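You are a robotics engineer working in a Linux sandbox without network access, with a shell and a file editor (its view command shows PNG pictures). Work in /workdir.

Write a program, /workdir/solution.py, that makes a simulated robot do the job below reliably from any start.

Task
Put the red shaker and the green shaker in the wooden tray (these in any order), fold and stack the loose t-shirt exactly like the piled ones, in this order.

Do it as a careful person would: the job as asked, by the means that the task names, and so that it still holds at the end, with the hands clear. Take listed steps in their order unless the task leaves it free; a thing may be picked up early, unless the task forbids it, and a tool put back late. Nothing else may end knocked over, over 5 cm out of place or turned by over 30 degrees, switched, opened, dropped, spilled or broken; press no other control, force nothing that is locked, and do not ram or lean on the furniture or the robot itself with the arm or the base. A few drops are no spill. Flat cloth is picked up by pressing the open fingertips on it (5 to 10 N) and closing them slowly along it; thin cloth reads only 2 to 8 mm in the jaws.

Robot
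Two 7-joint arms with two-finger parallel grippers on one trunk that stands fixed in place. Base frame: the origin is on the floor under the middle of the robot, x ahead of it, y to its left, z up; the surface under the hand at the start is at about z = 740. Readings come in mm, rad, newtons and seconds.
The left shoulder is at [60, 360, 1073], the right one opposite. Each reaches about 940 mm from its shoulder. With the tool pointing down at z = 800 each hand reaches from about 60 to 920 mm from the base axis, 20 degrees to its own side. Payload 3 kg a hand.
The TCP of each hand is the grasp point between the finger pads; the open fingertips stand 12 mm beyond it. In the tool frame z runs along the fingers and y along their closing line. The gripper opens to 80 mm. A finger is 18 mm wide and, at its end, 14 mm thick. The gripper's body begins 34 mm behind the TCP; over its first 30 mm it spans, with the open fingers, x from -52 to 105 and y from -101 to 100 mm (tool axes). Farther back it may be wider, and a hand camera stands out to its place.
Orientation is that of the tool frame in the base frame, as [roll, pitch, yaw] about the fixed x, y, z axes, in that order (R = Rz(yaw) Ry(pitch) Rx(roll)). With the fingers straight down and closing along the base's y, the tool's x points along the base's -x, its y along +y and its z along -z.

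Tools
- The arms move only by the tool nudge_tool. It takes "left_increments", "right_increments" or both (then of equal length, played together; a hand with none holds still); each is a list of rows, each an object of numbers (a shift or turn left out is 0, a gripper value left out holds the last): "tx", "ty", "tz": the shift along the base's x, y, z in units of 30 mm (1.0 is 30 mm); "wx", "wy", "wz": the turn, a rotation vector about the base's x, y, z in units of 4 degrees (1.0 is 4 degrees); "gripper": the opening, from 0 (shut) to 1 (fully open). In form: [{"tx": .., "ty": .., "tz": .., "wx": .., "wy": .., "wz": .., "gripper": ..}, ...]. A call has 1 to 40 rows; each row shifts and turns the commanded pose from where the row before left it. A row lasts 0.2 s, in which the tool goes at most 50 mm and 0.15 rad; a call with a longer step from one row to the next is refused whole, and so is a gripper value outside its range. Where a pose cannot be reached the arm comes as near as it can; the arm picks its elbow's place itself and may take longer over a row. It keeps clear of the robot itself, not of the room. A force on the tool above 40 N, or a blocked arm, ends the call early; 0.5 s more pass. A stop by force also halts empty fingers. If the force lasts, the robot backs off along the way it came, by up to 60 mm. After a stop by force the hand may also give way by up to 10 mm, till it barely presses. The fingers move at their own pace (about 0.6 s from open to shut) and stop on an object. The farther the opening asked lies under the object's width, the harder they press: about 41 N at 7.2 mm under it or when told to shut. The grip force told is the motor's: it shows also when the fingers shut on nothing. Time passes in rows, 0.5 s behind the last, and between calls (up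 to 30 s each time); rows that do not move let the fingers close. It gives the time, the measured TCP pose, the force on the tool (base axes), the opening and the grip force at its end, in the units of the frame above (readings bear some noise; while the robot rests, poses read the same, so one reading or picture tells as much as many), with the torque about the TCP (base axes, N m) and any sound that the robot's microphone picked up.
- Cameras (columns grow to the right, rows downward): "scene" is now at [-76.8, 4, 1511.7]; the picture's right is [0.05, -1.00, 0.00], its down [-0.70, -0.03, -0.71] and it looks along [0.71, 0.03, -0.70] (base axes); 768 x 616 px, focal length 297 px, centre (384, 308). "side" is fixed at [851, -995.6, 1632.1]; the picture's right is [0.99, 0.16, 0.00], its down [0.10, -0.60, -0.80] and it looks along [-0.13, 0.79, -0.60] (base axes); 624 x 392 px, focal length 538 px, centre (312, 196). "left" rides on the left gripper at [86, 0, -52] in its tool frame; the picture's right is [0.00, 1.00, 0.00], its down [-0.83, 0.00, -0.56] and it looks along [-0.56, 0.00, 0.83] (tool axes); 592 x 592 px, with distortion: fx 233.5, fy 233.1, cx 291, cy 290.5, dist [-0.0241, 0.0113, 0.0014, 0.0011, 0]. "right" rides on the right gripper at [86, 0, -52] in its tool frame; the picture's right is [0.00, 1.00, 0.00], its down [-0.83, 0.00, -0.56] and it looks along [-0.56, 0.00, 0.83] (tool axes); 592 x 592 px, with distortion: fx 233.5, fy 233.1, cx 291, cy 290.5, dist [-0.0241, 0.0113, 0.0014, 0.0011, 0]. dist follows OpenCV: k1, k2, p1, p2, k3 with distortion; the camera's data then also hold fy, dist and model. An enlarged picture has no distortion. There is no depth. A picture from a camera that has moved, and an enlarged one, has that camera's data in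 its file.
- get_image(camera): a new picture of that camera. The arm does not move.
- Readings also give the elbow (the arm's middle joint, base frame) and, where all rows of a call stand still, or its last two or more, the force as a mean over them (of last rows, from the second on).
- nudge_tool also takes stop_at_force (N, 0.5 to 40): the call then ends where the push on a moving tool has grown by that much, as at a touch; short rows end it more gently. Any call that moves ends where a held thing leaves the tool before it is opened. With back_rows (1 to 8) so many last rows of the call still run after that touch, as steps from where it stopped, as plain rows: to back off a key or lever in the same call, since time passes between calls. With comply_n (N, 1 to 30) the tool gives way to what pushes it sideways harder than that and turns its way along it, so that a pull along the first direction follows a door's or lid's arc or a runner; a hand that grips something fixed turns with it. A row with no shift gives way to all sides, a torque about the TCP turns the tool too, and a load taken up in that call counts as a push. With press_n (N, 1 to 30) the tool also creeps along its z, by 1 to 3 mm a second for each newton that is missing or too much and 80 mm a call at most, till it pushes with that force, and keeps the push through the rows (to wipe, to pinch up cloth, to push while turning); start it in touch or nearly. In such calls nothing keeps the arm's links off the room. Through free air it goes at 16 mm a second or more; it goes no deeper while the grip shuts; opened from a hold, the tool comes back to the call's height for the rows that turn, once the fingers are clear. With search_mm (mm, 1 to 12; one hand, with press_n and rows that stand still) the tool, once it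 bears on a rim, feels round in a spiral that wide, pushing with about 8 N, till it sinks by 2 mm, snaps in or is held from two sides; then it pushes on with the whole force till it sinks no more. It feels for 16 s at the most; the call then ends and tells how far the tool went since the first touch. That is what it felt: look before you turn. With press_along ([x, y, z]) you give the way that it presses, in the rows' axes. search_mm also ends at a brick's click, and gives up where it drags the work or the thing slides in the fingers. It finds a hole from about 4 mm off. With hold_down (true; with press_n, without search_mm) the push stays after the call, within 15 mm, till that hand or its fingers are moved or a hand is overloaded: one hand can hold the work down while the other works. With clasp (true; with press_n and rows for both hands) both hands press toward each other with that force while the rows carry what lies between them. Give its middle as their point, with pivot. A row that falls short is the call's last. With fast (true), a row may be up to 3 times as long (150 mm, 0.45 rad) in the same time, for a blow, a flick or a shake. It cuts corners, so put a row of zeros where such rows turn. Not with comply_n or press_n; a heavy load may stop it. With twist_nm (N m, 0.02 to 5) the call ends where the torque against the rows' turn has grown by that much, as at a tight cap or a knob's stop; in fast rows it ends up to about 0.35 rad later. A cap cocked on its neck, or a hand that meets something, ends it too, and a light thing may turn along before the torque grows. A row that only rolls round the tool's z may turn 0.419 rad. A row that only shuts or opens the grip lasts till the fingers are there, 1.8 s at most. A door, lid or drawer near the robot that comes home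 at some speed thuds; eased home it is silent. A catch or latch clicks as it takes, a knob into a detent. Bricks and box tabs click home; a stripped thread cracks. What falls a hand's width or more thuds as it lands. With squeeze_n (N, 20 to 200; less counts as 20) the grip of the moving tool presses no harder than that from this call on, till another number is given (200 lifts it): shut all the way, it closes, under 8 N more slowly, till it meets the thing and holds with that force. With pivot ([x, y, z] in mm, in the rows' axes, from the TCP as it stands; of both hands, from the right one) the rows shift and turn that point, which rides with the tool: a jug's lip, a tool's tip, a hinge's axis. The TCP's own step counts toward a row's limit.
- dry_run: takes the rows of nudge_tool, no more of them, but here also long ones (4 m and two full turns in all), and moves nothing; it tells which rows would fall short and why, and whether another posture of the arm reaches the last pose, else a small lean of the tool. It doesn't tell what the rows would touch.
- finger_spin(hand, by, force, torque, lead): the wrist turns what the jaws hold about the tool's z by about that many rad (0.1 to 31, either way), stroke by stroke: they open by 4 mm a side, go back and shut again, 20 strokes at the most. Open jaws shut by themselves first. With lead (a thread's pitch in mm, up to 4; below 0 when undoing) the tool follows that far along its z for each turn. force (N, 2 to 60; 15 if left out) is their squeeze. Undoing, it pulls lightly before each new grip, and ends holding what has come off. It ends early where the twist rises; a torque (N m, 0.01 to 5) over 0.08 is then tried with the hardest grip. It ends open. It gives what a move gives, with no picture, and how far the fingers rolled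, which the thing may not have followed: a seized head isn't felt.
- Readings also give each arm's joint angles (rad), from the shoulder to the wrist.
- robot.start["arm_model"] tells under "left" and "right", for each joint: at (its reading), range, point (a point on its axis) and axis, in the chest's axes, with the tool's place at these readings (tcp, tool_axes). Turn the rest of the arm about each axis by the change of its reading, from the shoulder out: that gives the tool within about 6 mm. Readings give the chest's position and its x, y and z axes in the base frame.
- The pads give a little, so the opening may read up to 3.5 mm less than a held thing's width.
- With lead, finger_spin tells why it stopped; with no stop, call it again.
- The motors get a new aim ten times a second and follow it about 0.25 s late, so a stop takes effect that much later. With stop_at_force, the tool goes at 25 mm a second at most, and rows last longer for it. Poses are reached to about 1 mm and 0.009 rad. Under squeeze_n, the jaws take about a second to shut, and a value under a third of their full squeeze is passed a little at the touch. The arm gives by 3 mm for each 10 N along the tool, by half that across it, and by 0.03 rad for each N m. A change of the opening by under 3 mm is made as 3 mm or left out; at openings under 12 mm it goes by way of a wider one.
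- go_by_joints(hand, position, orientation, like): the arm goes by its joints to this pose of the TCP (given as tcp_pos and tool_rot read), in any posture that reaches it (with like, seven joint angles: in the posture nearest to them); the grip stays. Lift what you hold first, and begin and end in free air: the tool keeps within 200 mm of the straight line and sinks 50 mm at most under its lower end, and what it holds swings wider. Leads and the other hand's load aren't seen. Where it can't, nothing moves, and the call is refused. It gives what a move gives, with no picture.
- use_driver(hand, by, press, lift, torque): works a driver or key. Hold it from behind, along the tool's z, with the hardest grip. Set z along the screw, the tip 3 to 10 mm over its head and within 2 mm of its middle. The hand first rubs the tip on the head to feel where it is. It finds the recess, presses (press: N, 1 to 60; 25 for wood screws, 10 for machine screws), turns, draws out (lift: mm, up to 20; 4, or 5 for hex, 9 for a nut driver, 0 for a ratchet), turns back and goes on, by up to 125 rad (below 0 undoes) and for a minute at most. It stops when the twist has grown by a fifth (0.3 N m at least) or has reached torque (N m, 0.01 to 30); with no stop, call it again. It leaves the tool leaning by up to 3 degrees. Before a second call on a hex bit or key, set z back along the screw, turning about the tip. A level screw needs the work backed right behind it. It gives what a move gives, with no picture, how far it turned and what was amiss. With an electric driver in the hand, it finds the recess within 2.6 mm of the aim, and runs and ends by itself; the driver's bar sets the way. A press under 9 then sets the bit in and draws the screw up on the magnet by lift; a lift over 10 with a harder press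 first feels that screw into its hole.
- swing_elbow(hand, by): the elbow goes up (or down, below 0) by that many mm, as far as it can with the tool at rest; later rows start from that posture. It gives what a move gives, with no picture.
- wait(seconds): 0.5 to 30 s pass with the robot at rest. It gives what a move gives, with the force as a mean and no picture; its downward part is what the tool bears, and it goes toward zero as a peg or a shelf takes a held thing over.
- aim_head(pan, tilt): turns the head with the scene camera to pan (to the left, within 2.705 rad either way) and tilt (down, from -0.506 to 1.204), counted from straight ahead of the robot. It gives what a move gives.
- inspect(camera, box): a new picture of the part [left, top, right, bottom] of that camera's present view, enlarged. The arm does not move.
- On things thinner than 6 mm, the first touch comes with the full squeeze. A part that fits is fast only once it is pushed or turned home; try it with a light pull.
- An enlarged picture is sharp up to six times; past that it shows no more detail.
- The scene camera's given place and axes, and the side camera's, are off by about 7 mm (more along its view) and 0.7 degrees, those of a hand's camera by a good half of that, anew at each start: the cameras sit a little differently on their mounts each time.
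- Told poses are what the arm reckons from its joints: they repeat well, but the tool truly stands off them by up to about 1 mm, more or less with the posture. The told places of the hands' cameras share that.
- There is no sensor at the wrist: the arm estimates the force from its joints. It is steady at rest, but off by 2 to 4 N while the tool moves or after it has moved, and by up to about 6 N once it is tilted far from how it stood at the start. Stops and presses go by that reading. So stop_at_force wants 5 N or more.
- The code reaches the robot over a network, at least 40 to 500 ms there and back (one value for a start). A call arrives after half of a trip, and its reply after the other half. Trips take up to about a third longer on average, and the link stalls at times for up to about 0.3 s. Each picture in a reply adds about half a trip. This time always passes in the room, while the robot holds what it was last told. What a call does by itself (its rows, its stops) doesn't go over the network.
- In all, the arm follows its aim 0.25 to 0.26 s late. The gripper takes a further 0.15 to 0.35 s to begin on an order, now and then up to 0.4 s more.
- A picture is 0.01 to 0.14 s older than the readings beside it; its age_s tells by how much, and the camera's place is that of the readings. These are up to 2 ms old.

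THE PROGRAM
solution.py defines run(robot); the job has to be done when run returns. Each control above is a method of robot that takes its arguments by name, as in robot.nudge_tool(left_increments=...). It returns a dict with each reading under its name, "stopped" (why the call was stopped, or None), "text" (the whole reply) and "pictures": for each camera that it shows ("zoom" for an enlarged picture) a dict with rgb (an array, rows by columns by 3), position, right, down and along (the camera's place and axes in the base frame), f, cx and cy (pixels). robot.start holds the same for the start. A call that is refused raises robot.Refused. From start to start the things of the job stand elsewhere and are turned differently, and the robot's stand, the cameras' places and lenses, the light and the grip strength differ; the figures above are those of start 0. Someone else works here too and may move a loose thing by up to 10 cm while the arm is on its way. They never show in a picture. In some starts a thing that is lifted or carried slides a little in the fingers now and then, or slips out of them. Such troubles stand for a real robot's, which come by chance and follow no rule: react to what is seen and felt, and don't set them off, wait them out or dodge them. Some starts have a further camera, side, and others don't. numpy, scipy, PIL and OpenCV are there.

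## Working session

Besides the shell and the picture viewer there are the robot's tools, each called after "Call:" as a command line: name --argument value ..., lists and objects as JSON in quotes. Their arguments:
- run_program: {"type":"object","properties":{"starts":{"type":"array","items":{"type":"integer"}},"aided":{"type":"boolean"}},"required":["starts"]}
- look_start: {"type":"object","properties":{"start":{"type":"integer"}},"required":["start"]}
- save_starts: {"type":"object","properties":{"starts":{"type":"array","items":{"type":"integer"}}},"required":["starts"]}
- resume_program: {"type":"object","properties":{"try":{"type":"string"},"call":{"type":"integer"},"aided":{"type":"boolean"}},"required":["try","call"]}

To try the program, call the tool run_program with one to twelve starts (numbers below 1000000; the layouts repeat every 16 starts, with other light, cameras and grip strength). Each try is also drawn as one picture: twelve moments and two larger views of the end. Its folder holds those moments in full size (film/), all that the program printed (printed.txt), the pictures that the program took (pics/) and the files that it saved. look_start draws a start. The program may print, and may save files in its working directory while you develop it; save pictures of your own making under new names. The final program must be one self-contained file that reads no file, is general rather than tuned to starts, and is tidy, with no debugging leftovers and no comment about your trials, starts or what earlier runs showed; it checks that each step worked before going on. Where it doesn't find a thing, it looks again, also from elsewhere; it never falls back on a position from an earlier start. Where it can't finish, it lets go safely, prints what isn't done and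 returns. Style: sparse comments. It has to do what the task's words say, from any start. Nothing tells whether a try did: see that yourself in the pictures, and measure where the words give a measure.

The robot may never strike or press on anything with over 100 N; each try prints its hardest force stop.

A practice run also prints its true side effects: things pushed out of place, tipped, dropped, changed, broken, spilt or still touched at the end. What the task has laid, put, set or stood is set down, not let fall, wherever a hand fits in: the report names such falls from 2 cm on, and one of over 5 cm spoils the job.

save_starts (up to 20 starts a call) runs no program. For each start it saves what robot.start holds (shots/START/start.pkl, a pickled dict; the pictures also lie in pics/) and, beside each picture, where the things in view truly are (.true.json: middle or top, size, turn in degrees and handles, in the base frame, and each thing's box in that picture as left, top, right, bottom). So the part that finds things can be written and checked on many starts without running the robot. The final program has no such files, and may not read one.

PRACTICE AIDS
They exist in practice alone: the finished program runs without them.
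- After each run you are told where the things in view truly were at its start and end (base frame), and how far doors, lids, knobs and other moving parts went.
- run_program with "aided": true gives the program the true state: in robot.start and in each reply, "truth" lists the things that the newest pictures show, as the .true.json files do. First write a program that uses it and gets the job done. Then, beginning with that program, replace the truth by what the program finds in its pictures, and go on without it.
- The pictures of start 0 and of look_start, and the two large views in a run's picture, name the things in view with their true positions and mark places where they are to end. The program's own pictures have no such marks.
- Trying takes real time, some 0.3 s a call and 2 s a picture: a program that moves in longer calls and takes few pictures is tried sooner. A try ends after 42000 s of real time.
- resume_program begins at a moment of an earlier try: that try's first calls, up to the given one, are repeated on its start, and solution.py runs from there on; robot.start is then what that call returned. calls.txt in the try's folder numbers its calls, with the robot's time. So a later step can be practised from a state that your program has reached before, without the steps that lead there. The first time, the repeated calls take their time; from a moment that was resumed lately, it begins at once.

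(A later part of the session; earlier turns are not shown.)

```bash
cd /workdir; cat src/z_dev.py dev/xlib.py dev/e9.py dev/state.py dev/r1.py dev/build.sh dev/lg.sh dev/stages.py
```

```text
np.set_printoptions(precision=2, suppress=True, linewidth=200)  # DEV
LOG = []  # DEV
CLOCK = [None, time.time(), 0]  # DEV
def log(*a):  # DEV
    t = CLOCK[0].state['t'] if CLOCK[0] else 0  # DEV
    with open('log.txt', 'a') as f: print('[%.1f|%d]' % (t, time.time() - CLOCK[1]), *a, file=f)  # DEV
def keep(arms, data, camera):  # DEV
    CLOCK[2] += 1  # DEV
    name = 'p%02d' % CLOCK[2]  # DEV
    cv2.imwrite(name + '.jpg', data['rgb'][..., ::-1], [cv2.IMWRITE_JPEG_QUALITY, 90])  # DEV
    pickle.dump((data, {k: v for k, v in arms.state.items() if k not in ('pictures', 'text', 'arm_model')}, camera, arms.mounts.get(camera)), open(name + '.pkl', 'wb'))  # DEV
    log(name, camera, truth_shirt(arms))  # DEV
def truth_shirt(arms):  # DEV
    for t in arms.state.get('truth') or []:  # DEV
        if t['name'] == 'yellow t-shirt': return {k: (np.array(v).astype(int).tolist() if k != 'lies_open' else v) for k, v in t.items() if k in ('own_corners', 'neck', 'lies_open', 'top_z')}  # DEV
V = {}  # DEV
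def hs(arms, *hands):  # DEV
    return ' '.join('%s%s o%.1f f%.0f F%s' % (h[0], np.round(arms.state[h + '_tcp_pos']), arms.opening(h), arms.state[h + '_finger_force'], arms.force(h)) for h in hands)  # DEV
def snap(b, side=False):  # DEV
    a = b.arms  # DEV
    a.picture('scene', b.head_view.box_round([[*(b.middle + [dx, dy]), b.table + dz] for dx in (-230, 250) for dy in (-380, 400) for dz in (0, 330)]))  # DEV
    if side and 'side' in a.robot.start['pictures']: a.picture('side')  # DEV
def show(fit, name):  # DEV
    pickle.dump((name, fit.place(fit.points), fit.matched, fit.shape.points, fit.score), open('p%02d.fit' % CLOCK[2], 'wb'))  # DEV
    log('fit', name, 'score %.0f' % fit.score, 'origin', fit.origin, 'angle %.0f' % math.degrees(fit.angle), 'matched %.2f' % fit.matched.mean(), 'area %.0f' % (fit.shape.area / 1000))  # DEV
def top_view(step, xy, hand=None):  # DEV
    b = step.bench; a = b.arms  # DEV
    hand = hand or min(HANDS, key=lambda h: np.linalg.norm(xy - a.shoulder[h][:2]))  # DEV
    w = a.bearing(hand, xy)  # DEV
    a.travel(hand, b.leant(hand, pose(xy - 70 * heading(w), b.table + 260, w, 0.5 * heading(w)) if 0 else pose(xy + 0 * heading(w), b.table + 290, w))); a.play({'grip': {hand: 80}})  # DEV
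    a.picture(hand); a.travel(hand, b.parked(hand))  # DEV
STARTS = {486.5: 0, 631.1: 1, 561.1: 2, 508.8: 3, 485.2: 4, 528.0: 5, 455.9: 6, 583.8: 7, 521.6: 8, 497.6: 9, 583.0: 10, 507.4: 11, 594.5: 12, 523.9: 13, 486.1: 14, 622.7: 15}
def which(robot):
    x = robot.start['left_tcp_pos'][0]
    return STARTS[min(STARTS, key=lambda k: abs(k - x))]
def tshirt(arms):
    for t in arms.state.get('truth') or []:
        if t['name'] == 'yellow t-shirt':
            return dict(zip('ABCDN', np.array(t['own_corners'] + [t['neck']], float)))
def prelude(robot, shakers=True):
    b = Bench(robot)
    b.survey()
    for h in HANDS: b.feel_table(h)
    log(b.touch)
    step = ShakerStep(b)
    try: log('left over', step.run())
    except Exception as e: log('shakers failed', repr(e))
    return b, step.tray
import traceback
VARIANTS = {0: {}, 3: dict(low=80, drag=70), 4: dict(opening=20, opening2=26, opening3=30, bite=9), 5: dict(low=150, drag=30, bite=18, opening3=44),
            6: dict(tension=14, apex=35, drag2=40, drag3=25), 15: dict(speed=100, opening=32, opening2=40, edge=26)}
def finale(step):
    b = step.bench
    b.park(); b.overview(); c = step.cloth.pile.centre
    top_view(step, c, 'right')
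    b.arms.picture('scene', b.head_view.box_round([[*(c + 170 * d), b.table + 30] for d in COMPASS]))
    if 'side' in b.arms.robot.start['pictures']:
        p = b.arms.picture('side'); b.arms.picture('side', p.box_round([[*(c + 170 * d), b.table + 30] for d in COMPASS]))
    log([t for t in b.arms.state.get('truth') or [] if 'shirt' in t['name']])
def run(robot):
    step = None
    try:
        b, tray = prelude(robot)
        V.update(rounds=6); V.update(VARIANTS.get(which(robot), {}))
        log('variant', V)
        step = ShirtStep(b, tray)
        step.run()
        log('done')
    except Exception as e:
        log(traceback.format_exc()); print(repr(e))
    if step: finale(step)
STATE = {'mounts': {'scene': [1.198482, -1.53077, -5.763535, -0.000147, 0.006878, -0.005668], 'right': [1.770309, 0.601081, -3.452133, -0.00413, 0.004496, 0.003313], 'left': [-0.91478, 3.355971, 3.167785, 0.000865, -0.00094, -0.003384]}, 'front': 447.2646450488441, 'back': 979.7450463931268, 'touch': [752.1, 752.6], 'pile': [594.17, -158.1, 0.07684843325713363, 98.52, 89.05, 35.0, -62.80408364047902, 589.548903359482], 'tray': [894.98, -81.82, 0.9874284390862651], 'model': {'left': {'point': [[60.0, 360.0, 0.0]]}, 'right': {'point': [[60.0, -360.0, 0.0]]}}}

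def resumed(robot, cls=None):
    S = STATE
    class R:
        def __getattr__(s, n): return getattr(robot, n)
    r = R(); r.start = {'arm_model': S['model'], 'chest position': [0, 0, 1073.0], **robot.start}
    if 'pictures' not in r.start: r.start['pictures'] = {}
    r.start['pictures'] = {**r.start['pictures'], 'side': None}
    b = Bench(r); b.front, b.back = S['front'], S['back']; b.touch = dict(zip(HANDS, S['touch']))
    b.arms.mounts = {k: np.array(v) for k, v in S['mounts'].items()}
    p = S['pile']; b.middle = np.array([p[0] + 60, p[1] + 190])
    b.head_view = b.arms.picture('scene')
    tray = Tray.__new__(Tray); tray.centre, tray.angle, tray.half = np.array(S['tray'][:2]), S['tray'][2], np.array([74., 54.])
    pile = Pile.__new__(Pile); pile.table, pile.centre, pile.angle, pile.half, pile.height = b.table, np.array(p[:2]), p[2], np.array(p[3:5]), p[5]
    Cloth.measure_pile = lambda s, *a: pile
    Cloth.measure_room = lambda s, *a: (p[6], p[7])
    b.overview = lambda: None
    step = (cls or ShirtStep)(b, tray)
    return step
def zoom(b, camera, xy, r=170, z=(0, 60)):
    pts = [[*(np.array(xy) + r * d), b.table + h] for d in COMPASS for h in z]
    if camera == 'side':
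        if not hasattr(b, 'side_view'): b.side_view = b.arms.picture('side')
        b.arms.picture('side', b.side_view.box_round(pts))
    else: b.arms.picture('scene', b.head_view.box_round(pts))
def finale(step, c=None):
    b = step.bench
    b.park(); c = step.cloth.pile.centre if c is None else c
    zoom(b, 'scene', c); zoom(b, 'side', c); top_view(step, c, 'right')
    log([{k: v for k, v in t.items() if k in ('centre', 'corners', 'top_z', 'size', 'yaw')} for t in b.arms.state.get('truth') or [] if 'shirt' in t['name']])

import traceback
def pinch2(cloth, poses, opening, thickness, press, rows):
    """rows: per hand, over how many rows the fingers close"""
    arms = cloth.arms
    above = lambda height: {h: shifted(p, z=height) for h, p in poses.items()}
    for h, p in poses.items():
        arms.travel(h, shifted(p, (0, 110 * SIDE[h]), 160))
    arms.play({**above(90), 'grip': opening}, above(thickness + 25), {**above(thickness + 1), 'speed': 60})
    log('down', hs(arms, *poses), [arms.measured(h, p[3]) - p for h, p in poses.items()])
    n = max(rows.values())
    closing = [{'grip': {h: (opening[h] * (1 - (k - n + rows[h]) / rows[h]) if k > n - rows[h] else opening[h]) for h in poses}} for k in range(1, n + 1)]
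    for c in closing[:-1]:
        for h in poses: c['grip'][h] = max(c['grip'][h], 13.0)
    arms.play({**{h: arms.aim[h] for h in poses}, 'rows': 4}, *closing, {'rows': 1}, press_n=press, **V.get('kw', {}))
    log('shut', hs(arms, *poses), 'dz', [round(arms.aim[h][2] - p[2], 1) for h, p in poses.items()])
    if min(arms.state[h + '_finger_force'] for h in poses) < 20:
        arms.play({'grip': dict.fromkeys(poses, 0)}, squeeze_n=200)
        log('again', hs(arms, *poses))
    return cloth.holds(poses)
def run(robot):
    step = resumed(robot)
    cloth, arms, b, pile = step.cloth, step.arms, step.bench, step.cloth.pile
    try:
        V.update(kw={})
        origin, angle = np.array([584.56, 15.6]), math.radians(89)
        start, edges, inset = 206, (96, -93), 14
        sites = {'left': placed((start, edges[0] - inset), origin, angle), 'right': placed((start, edges[1] + inset), origin, angle)}
        poses = cloth.pair_poses(sites); log(poses)
        pinch2(cloth, poses, {'left': 54, 'right': 54}, 7, 9, {'left': 10, 'right': 10})
        cloth.join()
        tips = {h: cloth.tip(h) for h in HANDS}
        middle, span = (tips['left'] + tips['right']) / 2, math.dist(*tips.values()) + 6
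        high = 265
        arms.play({**{h: shifted(arms.aim[h], 3 * SIDE[h] * heading(cloth.line), high) for h in HANDS}, 'speed': 150})
        log('lifted', hs(arms, *HANDS)); zoom(b, 'side', middle, 150, (0, 300))
        way, line = heading(pile.angle), pile.angle + NORTH
        end = pile.centre + (COLLAR_RISE / 2 - step.length / 2 + 10) * way
        top = pile.height + 225
        begin = end + (225 + 45) * way
        arms.play(cloth.level(np.array([620., 60.]), (line + cloth.line) / 2, span, high + 25, speed=170), cloth.level(begin + [0, 0], line, span, high + 25, speed=170), cloth.level(begin, line, span, top, speed=100), {'rows': 2})
        log('over', hs(arms, *HANDS)); zoom(b, 'scene', begin, 150, (0, 300)); zoom(b, 'side', begin, 150, (0, 300))
        arms.play(cloth.level(end, line, span, pile.height + 18, speed=130))
        log('laid', hs(arms, *HANDS))
        cloth.let_go(-22 * way)
    except Exception as e:
        log(traceback.format_exc()); print(repr(e))
    finale(step)
#!/bin/bash
cd /workdir; cat src/a_core.py src/a2_calib.py src/b_shakers.py src/c_bench.py $(ls src/[d-x]_*.py 2>/dev/null) src/z_dev.py "$@" > solution.py; python3 -m py_compile solution.py
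#!/bin/bash
# log from the end of the shaker step on
f=/workdir/runs/$1/log.txt
if grep -q 'left over\|shakers failed' $f; then sed -n '/left over\|shakers failed/,$p' $f; else cat $f; fi | sed "s/'own_corners': //; s/'top_z': /top /; s/'lies_open': /open /; s/'neck': /N/; s/, /,/g; s/  */ /g; s/stopped in row.*as was asked.*/TOUCH/" | grep -v 'side {\|side None\|TOUCH' | cut -c1-${2:-200}
import sys,pickle,cv2,numpy as np,glob,os,re
sys.path.insert(0,'/workdir/dev')
from ortho import ortho
OFF=[(0,0),(0,0),(0,100),(-50,-150),(-100,-300),(0,100),(0,100),(0,50),(0,100),(0,0),(0,-100),(0,150),(0,0),(-100,-200),(0,100),(-150,-150)]
# stages.py cols cell RUN_startS[:p,p..] ...
cols,cell=int(sys.argv[1]),float(sys.argv[2]); ims=[]
for a in sys.argv[3:]:
    run,_,ps=a.partition(':'); d='/workdir/runs/'+run; k=int(run.split('start')[1].split('_')[0])%16
    fs=['%s/p%02d.pkl'%(d,int(p)) for p in ps.split(',')] if ps else [f[:-3]+'pkl' for f in sorted(glob.glob(d+'/p*.fit'))][1:]
    o=np.array(OFF[k])
    for f in fs:
        im,px=ortho(f,o+[420,-130],o+[860,500],cell)
        t='/'.join(f.split('/')[-2:])[:-4]
        if os.path.exists(f[:-3]+'fit'):
            n,pts,m,sp,sc=pickle.load(open(f[:-3]+'fit','rb')); t+=' %s %.0f'%(n,sc)
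            for q,w in zip(pts[::2],m[::2]): cv2.circle(im,px(q),1,(0,130,0) if w>.5 else (200,0,200),-1)
        cv2.putText(im,t,(30,14),0,0.45,(0,0,255),1); ims.append(im)
h,w=ims[0].shape[:2]; ims=[cv2.resize(i,(w,h)) for i in ims]
while len(ims)%cols: ims.append(ims[0]*0)
cv2.imwrite('/workdir/tmp/m.png',np.vstack([np.hstack(ims[i:i+cols]) for i in range(0,len(ims),cols)]))
```

View /workdir/start0/pics/000_scene.png

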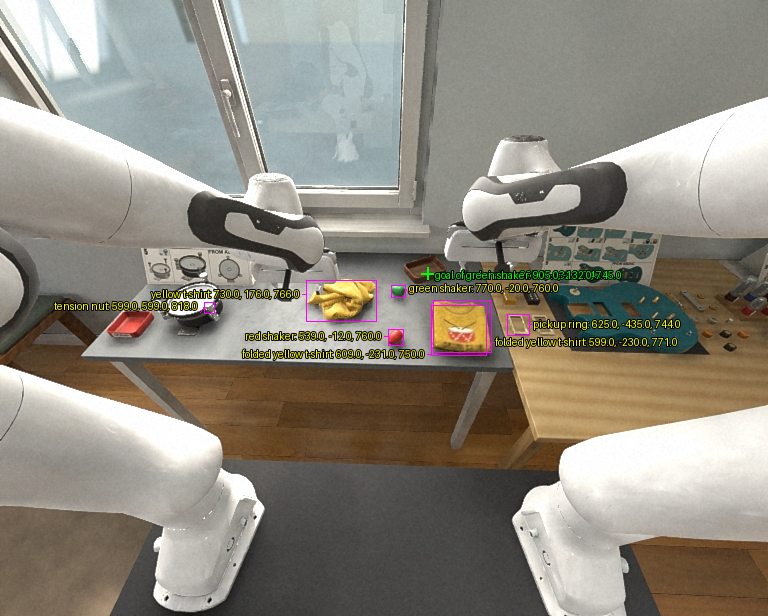

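```bash
cd /workdir; dev/lg.sh 010_start6 170 | grep -v "^\[[0-9.|]*\] travel\|dry" | tail -60; ls runs/011_start6 runs/011_start6/film | head -50; cat dev/mont.py; cat dev/ortho.py
```

```text
[125.0|656] shut l[801. 117. 755.] o5.5 f44 F[-0.6 1.9 6.5] dz [np.float64(2.7)]
[132.0|894] p25 scene {top 912,[[635,336,742],[609,98,742],[576,149,741],[616,442,888]],open 0.29,N[584,317,744]}
[132.0|894] ends [array([607.37,112.23]),array([544.73,154.9 ]),array([678.54,182.93]),array([564.47,332.74])]
[138.7|1079] down r[607. 112. 759.] o45.8 f0 F[-1.3 -0.4 1.2]
[141.5|1169] shut r[608. 113. 755.] o4.6 f44 F[-1.3 0.2 7.5] dz [np.float64(2.3)]
[146.6|1329] taut 434.0624184508917 346.49740473332537 [617.26 459.55 147.65] l[ 596. 489. 1138.] o5.3 f44 F[-0.3 -1.8 0. ] r[ 596. 37. 1138.] o4.6 f44 F[0.2 1.9 0. ]
[157.7|1578] p26 scene {top 778,[[667,253,758],[504,34,741],[782,154,741],[496,444,754]],open 0.61,N[698,400,742]}
[157.7|1578] fit any score 739 origin [384.56 129.92] angle 41 matched 0.45 area 88
[157.7|1578] side 1 [0.43 0. 0. ]
[157.7|1578] side -1 [0.99 0. 0.8 ]
[166.6|1622] down l[739. 319. 756.] o26.2 f0 F[0.8 1.9 1.1] r[509. 47. 759.] o26.2 f1 F[-0.3 0.3 2.8]
[169.0|1694] shut l[740. 319. 754.] o1.9 f31 F[0.6 1.3 7.5] r[509. 47. 758.] o3.4 f44 F[-0.9 1.1 6.5] dz [np.float64(2.3),np.float64(4.9)]
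[174.6|1839] stretched 356.27834980917874 -> 385.0 l[ 723. 415. 1122.] o1.9 f31 F[ 0.1 1.2 -0.2] r[ 723. 29. 1123.] o3.4 f44 F[-0.7 1.4 0.1]
[174.6|1842] p27 scene {top 1129,[[702,40,873],[725,17,1113],[742,324,972],[691,348,795]],open 0.16,N[720,435,1021]}
[174.6|1842] fit hanging score 1151 origin [1000.43 21.41] angle 86 matched 0.74 area 109
[174.6|1842] hanging clean False print 578 [-106.98 278.17] holds [[400.4223551630376,-83.09189763118063],[16.450967001710424,-111.21614114924517]] beyond 20.644525351959
[192.2|2229] p28 scene {top 776,[[696,27,742],[465,26,759],[615,325,753],[765,354,755]],open 0.7,N[560,434,742]}
[192.2|2229] fit any score 831 origin [551.77 30.1 ] angle 89 matched 0.50 area 105
[192.2|2229] side 1 [0.05 0.38 0. ]
[192.2|2229] side -1 [0.89 0.99 0.99]
[201.1|2268] down l[649. 415. 757.] o25.9 f0 F[0.1 1.3 0.8] r[639. 43. 758.] o26.4 f0 F[1.4 0.4 1.5]
[203.9|2344] shut l[649. 415. 754.] o2.9 f41 F[0. 0.6 6.7] r[639. 44. 755.] o2.9 f44 F[1.1 1.6 7.4] dz [np.float64(2.4),np.float64(2.6)]
[209.1|2463] stretched 371.00050587894725 -> 385.00050587894725 l[ 708. 415. 1106.] o2.9 f40 F[ 0.9 -1.5 2.2] r[ 709. 29. 1107.] o2.9 f44 F[-1. 1.9 -0.8]
[209.1|2466] p29 scene {top 1105,[[734,11,1059],[695,24,851],[676,337,774],[726,354,963]],open 0.17,N[701,434,1013]}
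[209.1|2466] fit hanging score 1209 origin [998.41 15.69] angle 89 matched 0.87 area 115
[209.1|2466] hanging clean True print 0 holds [[401.11410768431506,-90.22113487671041],[16.209211046791346,-98.80076607522221]] beyond 29.481719555078776
[220.4|2649] p30 scene {top 770,[[520,13,757],[711,24,742],[787,344,746],[609,358,749]],open 0.75,N[544,437,742]}
[220.4|2650] fit any score 1086 origin [572.83 17.58] angle 93 matched 0.61 area 112
[220.4|2650] side 1 [0.44 0.54 0. ]
[220.4|2650] side -1 [1. 0.93 0.99]
[228.6|2683] down l[642. 415. 757.] o25.9 f0 F[0.3 1.1 0.9] r[661. 34. 758.] o25.7 f0 F[0.4 0.9 2.6]
[231.0|2740] shut l[642. 414. 754.] o1.9 f39 F[-1.9 2.1 6.3] r[661. 34. 755.] o1.9 f41 F[-2. 1.1 7.5] dz [np.float64(2.4),np.float64(2.6)]
[235.3|2823] stretched 380.1462558964793 -> 394.14625589647926 l[ 708. 419. 1106.] o1.9 f39 F[ 0.6 -2.1 0.4] r[ 708. 24. 1107.] o1.9 f42 F[-0.6 2.2 -0.5]
[235.3|2826] p31 scene {top 1102,[[693,22,864],[729,17,1053],[736,343,956],[665,338,778]],open 0.14,N[706,437,1005]}
[235.3|2826] fit hanging score 1291 origin [1006.27 15.03] angle 89 matched 0.85 area 113
[235.3|2826] hanging clean True print 525 [-82.72 276.1 ] holds [[405.1384439828301,-87.19168753714814],[11.012267367940524,-91.17012242310464]] beyond 36.22315558188651
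[241.5|2950] laid l[670. 419. 761.] o1.9 f40 F[-1.2 -0.4 0.4] r[669. 26. 761.] o1.9 f41 F[-1.9 1.3 1.2]
[248.0|3012] p32 scene {top 763,[[551,23,742],[647,23,742],[533,347,751],[624,321,741]],open 0.53,N[581,439,742]}
[248.0|3012] fit strip score 1295 origin [584.56 15.6 ] angle 89 matched 0.98 area 79
[248.0|3012] widths [(10,-100,91),(65,-95,94),(120,-94,96),(175,-93,97),(230,-92,95),(285,-91,91),(340,-93,90)] print [269.37 -12.9 ] beyond 13.909311247646393
[251.4|3022] p33 left {top 763,[[551,23,742],[647,23,742],[533,347,751],[624,321,741]],open 0.53,N[581,439,742]}
[265.4|3093] down l[668. 215. 762.] o32.2 f0 F[0.2 0.8 1.4] r[506. 219. 763.] o31.7 f0 F[0.4 0.1 0.7]
[272.0|3309] shut l[665. 215. 758.] o2.6 f9 F[-0.7 -0.3 7.6] r[508. 219. 757.] o6.0 f16 F[-1.8 0.9 6.8] dz [np.float64(4.2),np.float64(3.4)]
[275.8|3560] p34 scene {top 1000,[[509,305,796],[673,310,786],[627,336,780],[540,333,821]],open 0.14,N[530,356,769]}
[279.8|3869] halved l[696. 84. 767.] o2.6 f8 F[-0.1 -0.5 1.3] r[539. 53. 768.] o4.8 f44 F[-0.6 2.7 0.6]
[288.3|3979] p36 scene {top 794,[[510,220,751],[679,247,741],[641,273,741],[552,209,750]],open 0.33,N[548,270,744]}
[288.3|3979] fit packet score 329 origin [ 646.15 -152.21] angle 100 matched 0.55 area 49
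[288.3|3979] widths [(218,-119,89),(273,-140,92),(328,-149,97)] print [271.84 -31.87] beyond 60.69530826399397
[293.0|3993] p37 left {top 794,[[510,220,751],[679,247,741],[641,273,741],[552,209,750]],open 0.33,N[548,270,744]}
[295.6|4000] fold edge 208.28243230668653 -20.61817665199591
[301.9|4028] down r[627. 67. 764.] o39.8 f0 F[-0.5 0.7 2. ]
[304.5|4105] shut r[628. 68. 758.] o2.9 f44 F[-0.4 -0.4 6.2] dz [np.float64(5.4)]
[310.7|4258] over pile r[ 758. -146. 1023.] o2.9 f44 F[-0.1 0.9 0.5]
[310.7|4261] p38 scene {top 1027,[[714,-173,779],[736,-169,793],[749,-188,779],[747,-79,773]],open 0.13,N[788,-116,797]}
[314.6|4375] on pile [ 500.59 -165.31] r[ 500. -165. 801.] o2.9 f44 F[2.9 0.7 4.5]
[318.7|4519] done
[321.9|4530] p40 scene {top 834,[[693,-178,783],[685,-198,788],[721,-215,784],[695,-37,741]],open 0.29,N[697,-119,783]}
[327.3|4546] p41 right {top 834,[[693,-178,783],[685,-198,788],[721,-215,784],[695,-37,741]],open 0.29,N[697,-119,783]}
[330.1|4555] p42 scene {top 834,[[693,-178,783],[685,-198,788],[721,-215,784],[695,-37,741]],open 0.29,N[697,-119,783]}
[330.1|4558] [{'name': 'yellow t-shirt','centre': [618.0,-149.0,795.0],'corners': [[503.0,-119.0,787.0],[524.0,-218.0,788.0],[708.0,-248.0,776.0],[704.0,-25.0,755.0]],top
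runs/011_start6:
calls.txt
film
film.png
log.txt
p01.jpg
p01.pkl
p02.jpg
p02.pkl
p03.jpg
p03.pkl
p04.jpg
p04.pkl
p05.jpg
p05.pkl
p06.jpg
p06.pkl
p07.jpg
p07.pkl
p08.jpg
p08.pkl
pics
printed.txt
solution.py

runs/011_start6/film:
00_0s.png
01_23s.png
02_44s.png
03_64s.png
04_85s.png
05_103s.png
06_125s.png
07_152s.png
08_187s.png
09_227s.png
10_262s.png
11_302s.png
import sys, cv2, numpy as np
out, cols, h = sys.argv[1], int(sys.argv[2]), int(sys.argv[3])
ims=[]
for f in sys.argv[4:]:
    im=cv2.imread(f)
    if im is None: continue
    im=cv2.resize(im,(round(im.shape[1]*h/im.shape[0]),h),interpolation=cv2.INTER_AREA)
    cv2.putText(im,'/'.join(f.split('/')[-2:])[-34:],(3,14),0,0.45,(0,0,255),1)
    ims.append(im)
rows=[np.hstack(ims[i:i+cols]) for i in range(0,len(ims),cols)]
W=max(r.shape[1] for r in rows)
cv2.imwrite(out,np.vstack([np.pad(r,((0,0),(0,W-r.shape[1]),(0,0))) for r in rows]))
import sys,pickle,cv2,numpy as np
sys.path.insert(0,'/workdir')
import solution as S
def load(f):
    d=pickle.load(open(f,'rb'))
    st=mount=None
    if isinstance(d,tuple):
        if len(d)==4: d,st,cam,mount=d
        else: d=d[0]
    p=S.Picture(d)
    if mount is not None: p.origin,p.axes=p.corrected(mount)
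    return p,st
def shirt(st):
    for t in (st or {}).get('truth') or []:
        if t['name']=='yellow t-shirt': return t
def ortho(f,lo,hi,cell=1.0,z=742,step=50,marks=True):
    p,st=load(f); g=S.Grid(lo,hi,cell)
    im=np.dstack([g.sample(p,p.rgb[...,k],z) for k in (2,1,0)]).clip(0,255).astype(np.uint8)[::-1,::-1].copy()
    px=lambda xy:(int(round(g.shape[1]-1-g.index(xy)[1])),int(round(g.shape[0]-1-g.index(xy)[0])))
    for x in range(int(np.ceil(lo[0]/step))*step,int(hi[0]),step):
        for y in range(int(np.ceil(lo[1]/step))*step,int(hi[1]),step): cv2.circle(im,px((x,y)),1,(0,0,255) if x%100==0 and y%100==0 else (255,255,255),-1)
        if x%100==0: cv2.putText(im,str(x),(0,px((x,0))[1]+4),0,0.4,(0,0,255),1)
    for y in range(int(np.ceil(lo[1]/100))*100,int(hi[1]),100): cv2.putText(im,str(y),(px((0,y))[0]-12,im.shape[0]-3),0,0.4,(0,0,255),1)
    t=shirt(st)
    if t and marks:
        for n,q in zip('ABCDN',t['own_corners']+[t['neck']]):
            cv2.circle(im,px(q),3,(255,0,0),-1); cv2.putText(im,n,tuple(np.add(px(q),4).tolist()),0,0.5,(255,0,0),2)
    return im,px
if __name__=='__main__':
    a=sys.argv
    lo=[float(a[3]),float(a[4])]; hi=[float(a[5]),float(a[6])]; cell=float(a[2]); cols=int(a[1])
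    ims=[]
    for f in a[7:]:
        im,_=ortho(f,lo,hi,cell); cv2.putText(im,'/'.join(f.split('/')[-2:]),(30,14),0,0.45,(0,0,255),1); ims.append(im)
    while len(ims)%cols: ims.append(ims[0]*0)
    cv2.imwrite('/workdir/tmp/m.png',np.vstack([np.hstack(ims[i:i+cols]) for i in range(0,len(ims),cols)]))
```

```bash
cd /workdir; python3 dev/mont.py tmp/m.png 3 420 runs/010_start6/p33.jpg runs/010_start6/p34.jpg runs/010_start6/p37.jpg runs/010_start6/p31.jpg runs/011_start6/p07.jpg runs/011_start6/p08.jpg; cat runs/011_start6/log.txt | cut -c1-220 | tail -25
```

```text
[260.1|2440] right told [663.72 218.89 785.86   3.24   0.29   0.11] off [ 0.38 -2.69 19.84  0.    0.   -0.  ]  ['ow 2 (row 2: the arm would meet the other arm; short by 20.0 mm and 0.0 rad)']
[261.0|2446] left told [502.05 223.07 773.43  -0.02   0.35  -0.01] off [ 0.15  0.63 -0.23 -0.   -0.    0.  ]  []
[261.0|2446] right told [663.72 218.89 773.86   3.24   0.29   0.11] off [-0.22 -2.19 18.24  0.    0.   -0.  ]  ['ow 1 (row 1: the arm would meet the other arm; short by 19.0 mm and 0.0 rad)']
[262.5|2465] left told [502.05 223.07 761.43  -0.02   0.35  -0.01] off [-0.45 -0.47  0.37 -0.   -0.   -0.01]  []
[262.5|2465] right told [663.72 218.89 761.86   3.24   0.29   0.11] off [-0.32 -0.99 22.94  0.    0.    0.  ]  ['ow 1 (row 1: the arm would meet the other arm; short by 24.0 mm and 0.0 rad)']
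[262.5|2465] down l[502. 223. 762.] o54.0 f0 F[ 2.2 -0.4  0.8] r[663. 218. 785.] o53.8 f0 F[-0.3  0.4  0.9] [array([-0.45, -0.47,  8.37, -0.  , -0.  , -0.01]), array([-0.32, -0.99, 30.94,  0.  ,  0.  ,  0.  ])]
[271.3|2664] right told [663.4  217.9  784.8    3.25   0.29   0.11] off [ 13.5    2.   -26.2   -0.01   0.     0.  ]  []
[271.3|2664] shut l[503. 226. 757.] o6.2 f15 F[-6.  12.   5.1] r[677. 220. 759.] o0.0 f34 F[-3.   2.8  8.8] dz [np.float64(3.8), np.float64(4.7)]
[272.1|2682] again l[503. 226. 757.] o6.2 f15 F[-5.9 12.1  5.2] r[677. 220. 759.] o0.0 f34 F[-2.9  2.9  8.6]
[273.6|2714] left told [ 500.2   226.58 1022.2    -0.02    0.38   -0.06] off [   2.9    -2.78 -177.8    -0.01   -0.01    0.04] stopped in row 5 (left hand): the arm was blocked (hand on the other arm); the commanded pose
[273.6|2714] right told [ 679.9   219.82 1023.6     3.24    0.29    0.11] off [  -7.3     3.58 -178.8     0.01    0.      0.  ] stopped in row 5 (left hand): the arm was blocked (hand on the other arm); the commanded pos
[273.6|2714] lifted l[503. 224. 844.] o6.2 f15 F[-0.6 -0.9  0.7] r[673. 223. 845.] o0.0 f34 F[-0.1  0.8  1.2]
[273.6|2716] p02 side {'top_z': 852, 'own_corners': [[495, 104, 742], [622, 39, 742], [506, 288, 746], [608, 281, 741]], 'lies_open': 0.43, 'neck': [523, 391, 742]}
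[273.6|2720] p03 side {'top_z': 851, 'own_corners': [[495, 104, 742], [622, 39, 742], [506, 288, 746], [608, 281, 741]], 'lies_open': 0.43, 'neck': [523, 391, 742]}
[278.9|2831] over l[ 763.  -52. 1012.] o4.8 f44 F[-0.5  0.4  0.7] r[ 778. -239. 1010.] o0.0 f34 F[ 0.   1.5 -0.2]
[278.9|2835] p04 scene {'top_z': 1019, 'own_corners': [[760, -31, 818], [732, -117, 742], [758, -35, 741], [761, -120, 844]], 'lies_open': 0.13, 'neck': [774, -48, 789]}
[278.9|2840] p05 side {'top_z': 1019, 'own_corners': [[761, -31, 818], [731, -117, 742], [758, -35, 741], [760, -120, 844]], 'lies_open': 0.13, 'neck': [775, -48, 790]}
[282.7|2935] laid l[495. -72. 805.] o4.8 f44 F[4.2 0.8 3. ] r[ 509. -260.  803.] o0.0 f34 F[ 0.2  0.4 -0.1]
[294.5|3019] travel right [ 330. -600. 1120.    0.    0.    0.] [-0.7  -0.62 -0.02  2.53 -0.02  1.23 -0.71]  [ 0.6  0.  -0.6 -0.  -0.  -0. ]
[294.5|3021] p06 scene {'top_z': 816, 'own_corners': [[648, -21, 756], [741, -130, 742], [716, -25, 741], [647, -111, 786]], 'lies_open': 0.29, 'neck': [689, -36, 754]}
[294.5|3022] p07 side {'top_z': 816, 'own_corners': [[648, -21, 756], [741, -130, 742], [716, -25, 741], [647, -111, 786]], 'lies_open': 0.29, 'neck': [689, -36, 754]}
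[297.4|3027] travel right [ 594.17 -158.1  1030.      0.36    0.      0.  ] [ 0.41  0.11 -0.04  2.04  0.    0.99  0.  ]  [ 0.13  0.2  -0.3  -0.   -0.   -0.  ]
[298.8|3030] p08 right {'top_z': 816, 'own_corners': [[648, -21, 756], [741, -130, 742], [716, -25, 741], [647, -111, 786]], 'lies_open': 0.29, 'neck': [689, -36, 754]}
[301.6|3035] travel right [ 330. -600. 1120.    0.    0.    0.] [-0.7  -0.62 -0.02  2.53 -0.01  1.23 -0.71]  [-0.2  0.2 -0.3 -0.   0.  -0. ]
[301.6|3035] [{'centre': [622.0, -69.0, 780.0], 'corners': [[473.0, -77.0, 799.0], [697.0, -206.0, 797.0], [762.0, -31.0, 744.0], [642.0, 30.0, 743.0]], 'top_z': 816.0}]
```

View /workdir/tmp/m.png

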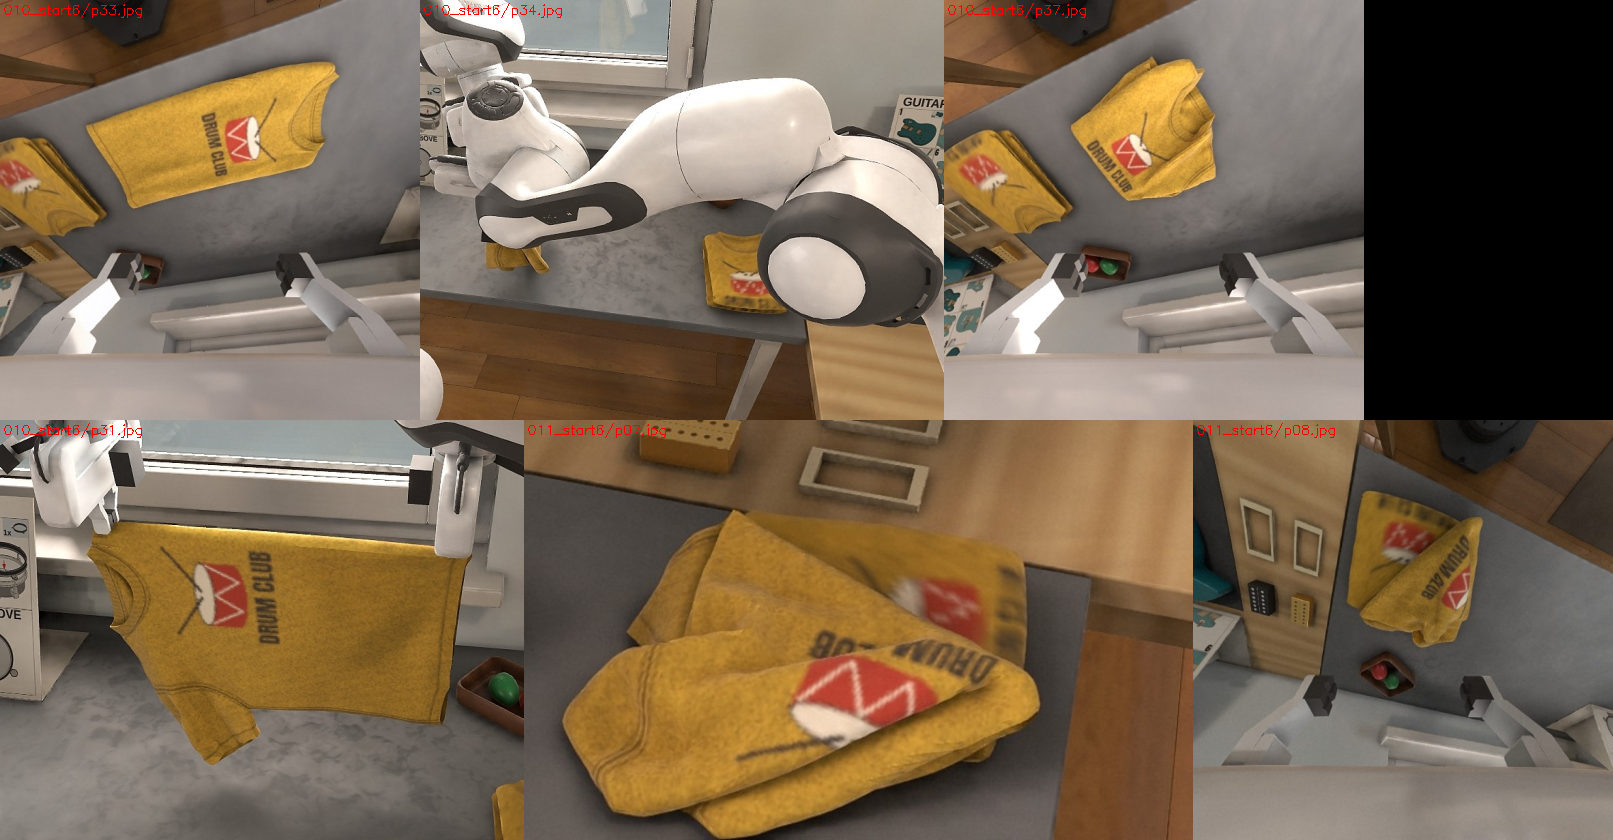

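```bash
cd /workdir; for s in 0 3 4 5 6 15; do echo == $s; dev/lg.sh 010_start$s 150 | grep "fit \|shut\|hanging c" | sed 's/F\[[^]]*\]//g; s/dz.*//' | head -32; done | cut -c1-120 | head -150
```

```text
== 0
[124.0|390] fit any score 314 origin [697.02 65.81] angle 94 matched 0.19 area 40
[139.6|609] shut l[796. 88. 756.] o5.2 f41  
[157.1|1230] shut r[572. 83. 757.] o5.2 f26  
[174.9|1707] fit any score 418 origin [202.43 190.28] angle 349 matched 0.29 area 47
[190.8|1865] shut l[508. -29. 757.] o5.9 f18  
[207.0|2382] shut r[588. 11. 755.] o4.1 f34  
[223.7|2778] fit any score 364 origin [377.55 7.4 ] angle 63 matched 0.23 area 51
[239.3|2935] shut l[504. -42. 756.] o3.7 f41  
[255.0|3346] shut r[682. -10. 755.] o2.6 f41  
[270.9|3739] fit any score 855 origin [395.93 53.63] angle 44 matched 0.53 area 91
[281.5|3860] shut l[741. 261. 755.] o2.2 f42  r[506. -32. 755.] o3.0 f41  
[286.5|3989] fit hanging score 1098 origin [996.56 -50.68] angle 85 matched 0.73 area 110
[286.5|3989] hanging clean False print 556 [-111.47 280.61] holds [[403.6567096335898,-84.7938969612892],[17.47830419630
[299.3|4176] fit any score 790 origin [590.59 -44.35] angle 96 matched 0.48 area 111
[310.8|4275] shut l[644. 356. 755.] o2.6 f41  r[703. -24. 755.] o2.2 f41  
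[315.4|4377] fit hanging score 751 origin [1003.3 -41.6] angle 86 matched 0.64 area 121
[315.4|4377] hanging clean False print 0 holds [[397.1916653640147,-83.42403237262633],[2.4111256016781106,-109.84485970
[326.8|4577] fit any score 1151 origin [636.3 -29.26] angle 101 matched 0.70 area 124
[341.9|4752] shut l[651. 372. 755.] o1.9 f40  r[768. 0. 756.] o2.2 f5  
[346.3|4839] fit hanging score 519 origin [1019.97 -39.31] angle 89 matched 0.53 area 128
[346.3|4839] hanging clean False print 514 [-113.37 297.87] holds [[392.81198372399786,-88.3754040692536],[-9.3743800528
== 3
[101.1|377] fit any score 295 origin [690.11 30.53] angle 187 matched 0.18 area 37
[115.3|558] shut l[ 666. -113. 754.] o6.2 f17  
[130.3|1056] shut r[ 574. -131. 754.] o4.2 f30  
[148.2|1513] fit any score 760 origin [ 333.09 -152.19] angle 44 matched 0.46 area 89
[160.4|1639] shut l[680. 51. 755.] o2.4 f19  r[ 447. -223. 756.] o4.0 f27  
[166.3|1777] fit hanging score 1062 origin [1011.11 -186.83] angle 88 matched 0.69 area 107
[166.3|1777] hanging clean False print 552 [-102.64 267.17] holds [[410.3836512706388,-88.84094981273661],[25.5653192225
[177.9|1985] fit any score 790 origin [ 492.33 -164.47] angle 88 matched 0.48 area 104
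[189.4|2098] shut l[598. 221. 756.] o3.2 f28  r[ 581. -157. 755.] o1.6 f23  
[194.3|2301] fit hanging score 701 origin [ 988.5 -174.27] angle 86 matched 0.53 area 109
[194.3|2301] hanging clean True print 0 holds [[403.1510463031869,-84.51016623087474],[14.231560387396788,-108.352273409
[204.4|2551] fit any score 718 origin [ 582.6 -145.07] angle 104 matched 0.45 area 113
[220.4|2685] shut l[ 453. -152. 755.] o4.2 f30  
[238.6|3135] shut r[ 550. -156. 756.] o8.0 f4  
[255.1|3549] fit any score 574 origin [558.31 151.36] angle 236 matched 0.35 area 76
[274.1|3869] shut l[ 451. -222. 756.] o6.2 f15  
[290.3|4353] shut r[ 518. -120. 754.] o3.2 f30  
[307.7|4775] fit any score 482 origin [ 559.61 -114.82] angle 122 matched 0.29 area 71
[323.8|4934] shut l[ 443. -180. 756.] o5.0 f30  
[340.1|5348] shut r[ 618. -156. 754.] o3.4 f30  
== 4
== 5
[118.2|459] fit any score 318 origin [639.21 169.13] angle 87 matched 0.19 area 39
[133.4|673] shut l[744. 179. 756.] o6.9 f21  
[150.1|1270] shut r[557. 199. 754.] o3.0 f34  
[167.6|1734] fit any score 904 origin [377.78 191.72] angle 41 matched 0.55 area 94
[179.5|1846] shut l[735. 380. 754.] o3.0 f34  r[492. 104. 755.] o3.0 f34  
[184.5|2042] fit hanging score 776 origin [1006.07 43.82] angle 87 matched 0.57 area 118
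[184.5|2042] hanging clean False print 462 [-115.57 276.27] holds [[391.61776964178256,-87.53553566480362],[7.0792573935
[196.9|2290] fit any score 1097 origin [615.53 55.06] angle 101 matched 0.66 area 118
[208.5|2412] shut l[634. 459. 754.] o2.5 f34  r[696. 85. 755.] o1.4 f34  
[212.8|2518] fit hanging score 789 origin [1001.63 40.56] angle 89 matched 0.59 area 110
[212.8|2518] hanging clean True print 0 holds [[393.0642033032649,-90.8936161911331],[4.660674966346293,-95.985447591853
[224.5|2692] fit any score 580 origin [632.95 61.45] angle 100 matched 0.35 area 106
[242.9|2838] shut l[496. 61. 754.] o4.1 f34  
[258.8|3233] shut r[627. 182. 757.] o4.6 f34  
[275.6|3687] fit any score 494 origin [371.91 482.17] angle 294 matched 0.31 area 63
[293.6|4007] shut l[481. 87. 758.] o3.9 f11  
[309.1|4442] shut r[655. 63. 755.] o3.5 f34  
[326.4|4750] fit any score 849 origin [394.84 160.04] angle 42 matched 0.52 area 99
[338.7|4869] shut l[747. 356. 754.] o2.8 f31  r[505. 55. 755.] o2.8 f34  
[344.1|4982] fit hanging score 663 origin [1015.93 48.67] angle 89 matched 0.60 area 121
[344.1|4982] hanging clean False print 0 holds [[391.14941446805125,-86.8086346710318],[-7.319588080087798,-96.962492693
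== 6
[109.8|433] fit any score 306 origin [698.37 82.6 ] angle 101 matched 0.19 area 39
[125.0|656] shut l[801. 117. 755.] o5.5 f44  
[141.5|1169] shut r[608. 113. 755.] o4.6 f44  
[157.7|1578] fit any score 739 origin [384.56 129.92] angle 41 matched 0.45 area 88
[169.0|1694] shut l[740. 319. 754.] o1.9 f31  r[509. 47. 758.] o3.4 f44  
[174.6|1842] fit hanging score 1151 origin [1000.43 21.41] angle 86 matched 0.74 area 109
[174.6|1842] hanging clean False print 578 [-106.98 278.17] holds [[400.4223551630376,-83.09189763118063],[16.4509670017
[192.2|2229] fit any score 831 origin [551.77 30.1 ] angle 89 matched 0.50 area 105
[203.9|2344] shut l[649. 415. 754.] o2.9 f41  r[639. 44. 755.] o2.9 f44  
[209.1|2466] fit hanging score 1209 origin [998.41 15.69] angle 89 matched 0.87 area 115
[209.1|2466] hanging clean True print 0 holds [[401.11410768431506,-90.22113487671041],[16.209211046791346,-98.800766075
[220.4|2650] fit any score 1086 origin [572.83 17.58] angle 93 matched 0.61 area 112
[231.0|2740] shut l[642. 414. 754.] o1.9 f39  r[661. 34. 755.] o1.9 f41  
[235.3|2826] fit hanging score 1291 origin [1006.27 15.03] angle 89 matched 0.85 area 113
[235.3|2826] hanging clean True print 525 [-82.72 276.1 ] holds [[405.1384439828301,-87.19168753714814],[11.012267367940
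[248.0|3012] fit strip score 1295 origin [584.56 15.6 ] angle 89 matched 0.98 area 79
[272.0|3309] shut l[665. 215. 758.] o2.6 f9  r[508. 219. 757.] o6.0 f16  
[288.3|3979] fit packet score 329 origin [ 646.15 -152.21] angle 100 matched 0.55 area 49
[304.5|4105] shut r[628. 68. 758.] o2.9 f44  
== 15
[116.5|379] fit any score 301 origin [ 279.16 -126.72] angle 50 matched 0.18 area 37
[135.5|632] shut l[622. -46. 753.] o5.0 f37  
[156.4|1385] shut r[ 493. -127. 754.] o4.3 f9  
[173.7|1856] fit any score 772 origin [ 235.78 -103.18] angle 43 matched 0.47 area 85
[185.1|1959] shut l[584. 98. 755.] o2.0 f37  r[ 356. -190. 755.] o3.4 f37  
[191.1|2148] fit hanging score 578 origin [1017.07 -149.99] angle 90 matched 0.46 area 114
[191.1|2148] hanging clean False print 451 [-109.87 280.87] holds [[398.9868565684337,-90.73763972337629],[13.9959147435
[215.1|2427] fit any score 816 origin [ 436.7 -134.02] angle 93 matched 0.49 area 109
[231.0|2662] shut l[507. 256. 756.] o3.1 f37  r[ 521. -116. 755.] o4.5 f10  
[235.7|2772] fit hanging score 1252 origin [1005.26 -150.38] angle 89 matched 0.88 area 112
[235.7|2772] hanging clean True print 0 holds [[399.8545981371363,-86.05010537717979],[14.527440570473123,-90.1355521346
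[259.0|2976] fit any score 983 origin [ 414.5 -149.39] angle 92 matched 0.55 area 108
[270.3|3063] shut l[495. 242. 755.] o2.9 f37  r[ 503. -135. 756.] o2.0 f36  
[275.0|3169] fit hanging score 902 origin [1004.15 -145.12] angle 89 matched 0.58 area 111
[275.0|3169] hanging clean True print 505 [-76.65 274.91] holds [[397.14018653992264,-81.62369567949918],[9.217808716287
[292.6|3532] fit strip score 1088 origin [ 568.88 -141.88] angle 90 matched 0.85 area 83
[319.9|3834] shut l[642. 58. 757.] o3.9 f8  r[481. 61. 757.] o4.1 f37  
[338.1|4188] fit packet score 394 origin [ 528.39 -264.61] angle 101 matched 0.60 area 48
[355.8|4333] shut r[465. -31. 760.] o5.8 f38  
```

```bash
cd /workdir; for s in 0 3 5 6 15; do echo -n "$s: "; ls runs/010_start$s/*.fit | sed 's/.*\/p//; s/.fit//' | tr '\n' ' '; echo; done; python3 dev/stages.py 4 1.45 010_start6:23,25,26,28,30,32 010_start15:23,25,26,28,30,32 2>&1 | tail -3
```

```text
0: 23 26 29 32 33 34 35 36 37 
3: 25 28 29 30 31 32 35 38 
5: 24 27 28 29 30 31 34 37 38 
6: 23 26 27 28 29 30 31 32 36 
15: 25 28 29 30 31 32 33 34 38 
```

```bash
cd /workdir; python3 dev/stages.py 4 1.55 010_start6:23,26,28,30 010_start15:25,28,30,32 010_start0:32,34,36,23 010_start5:27,29,31,37 2>&1 | tail -3
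```

```text
(no output)
```

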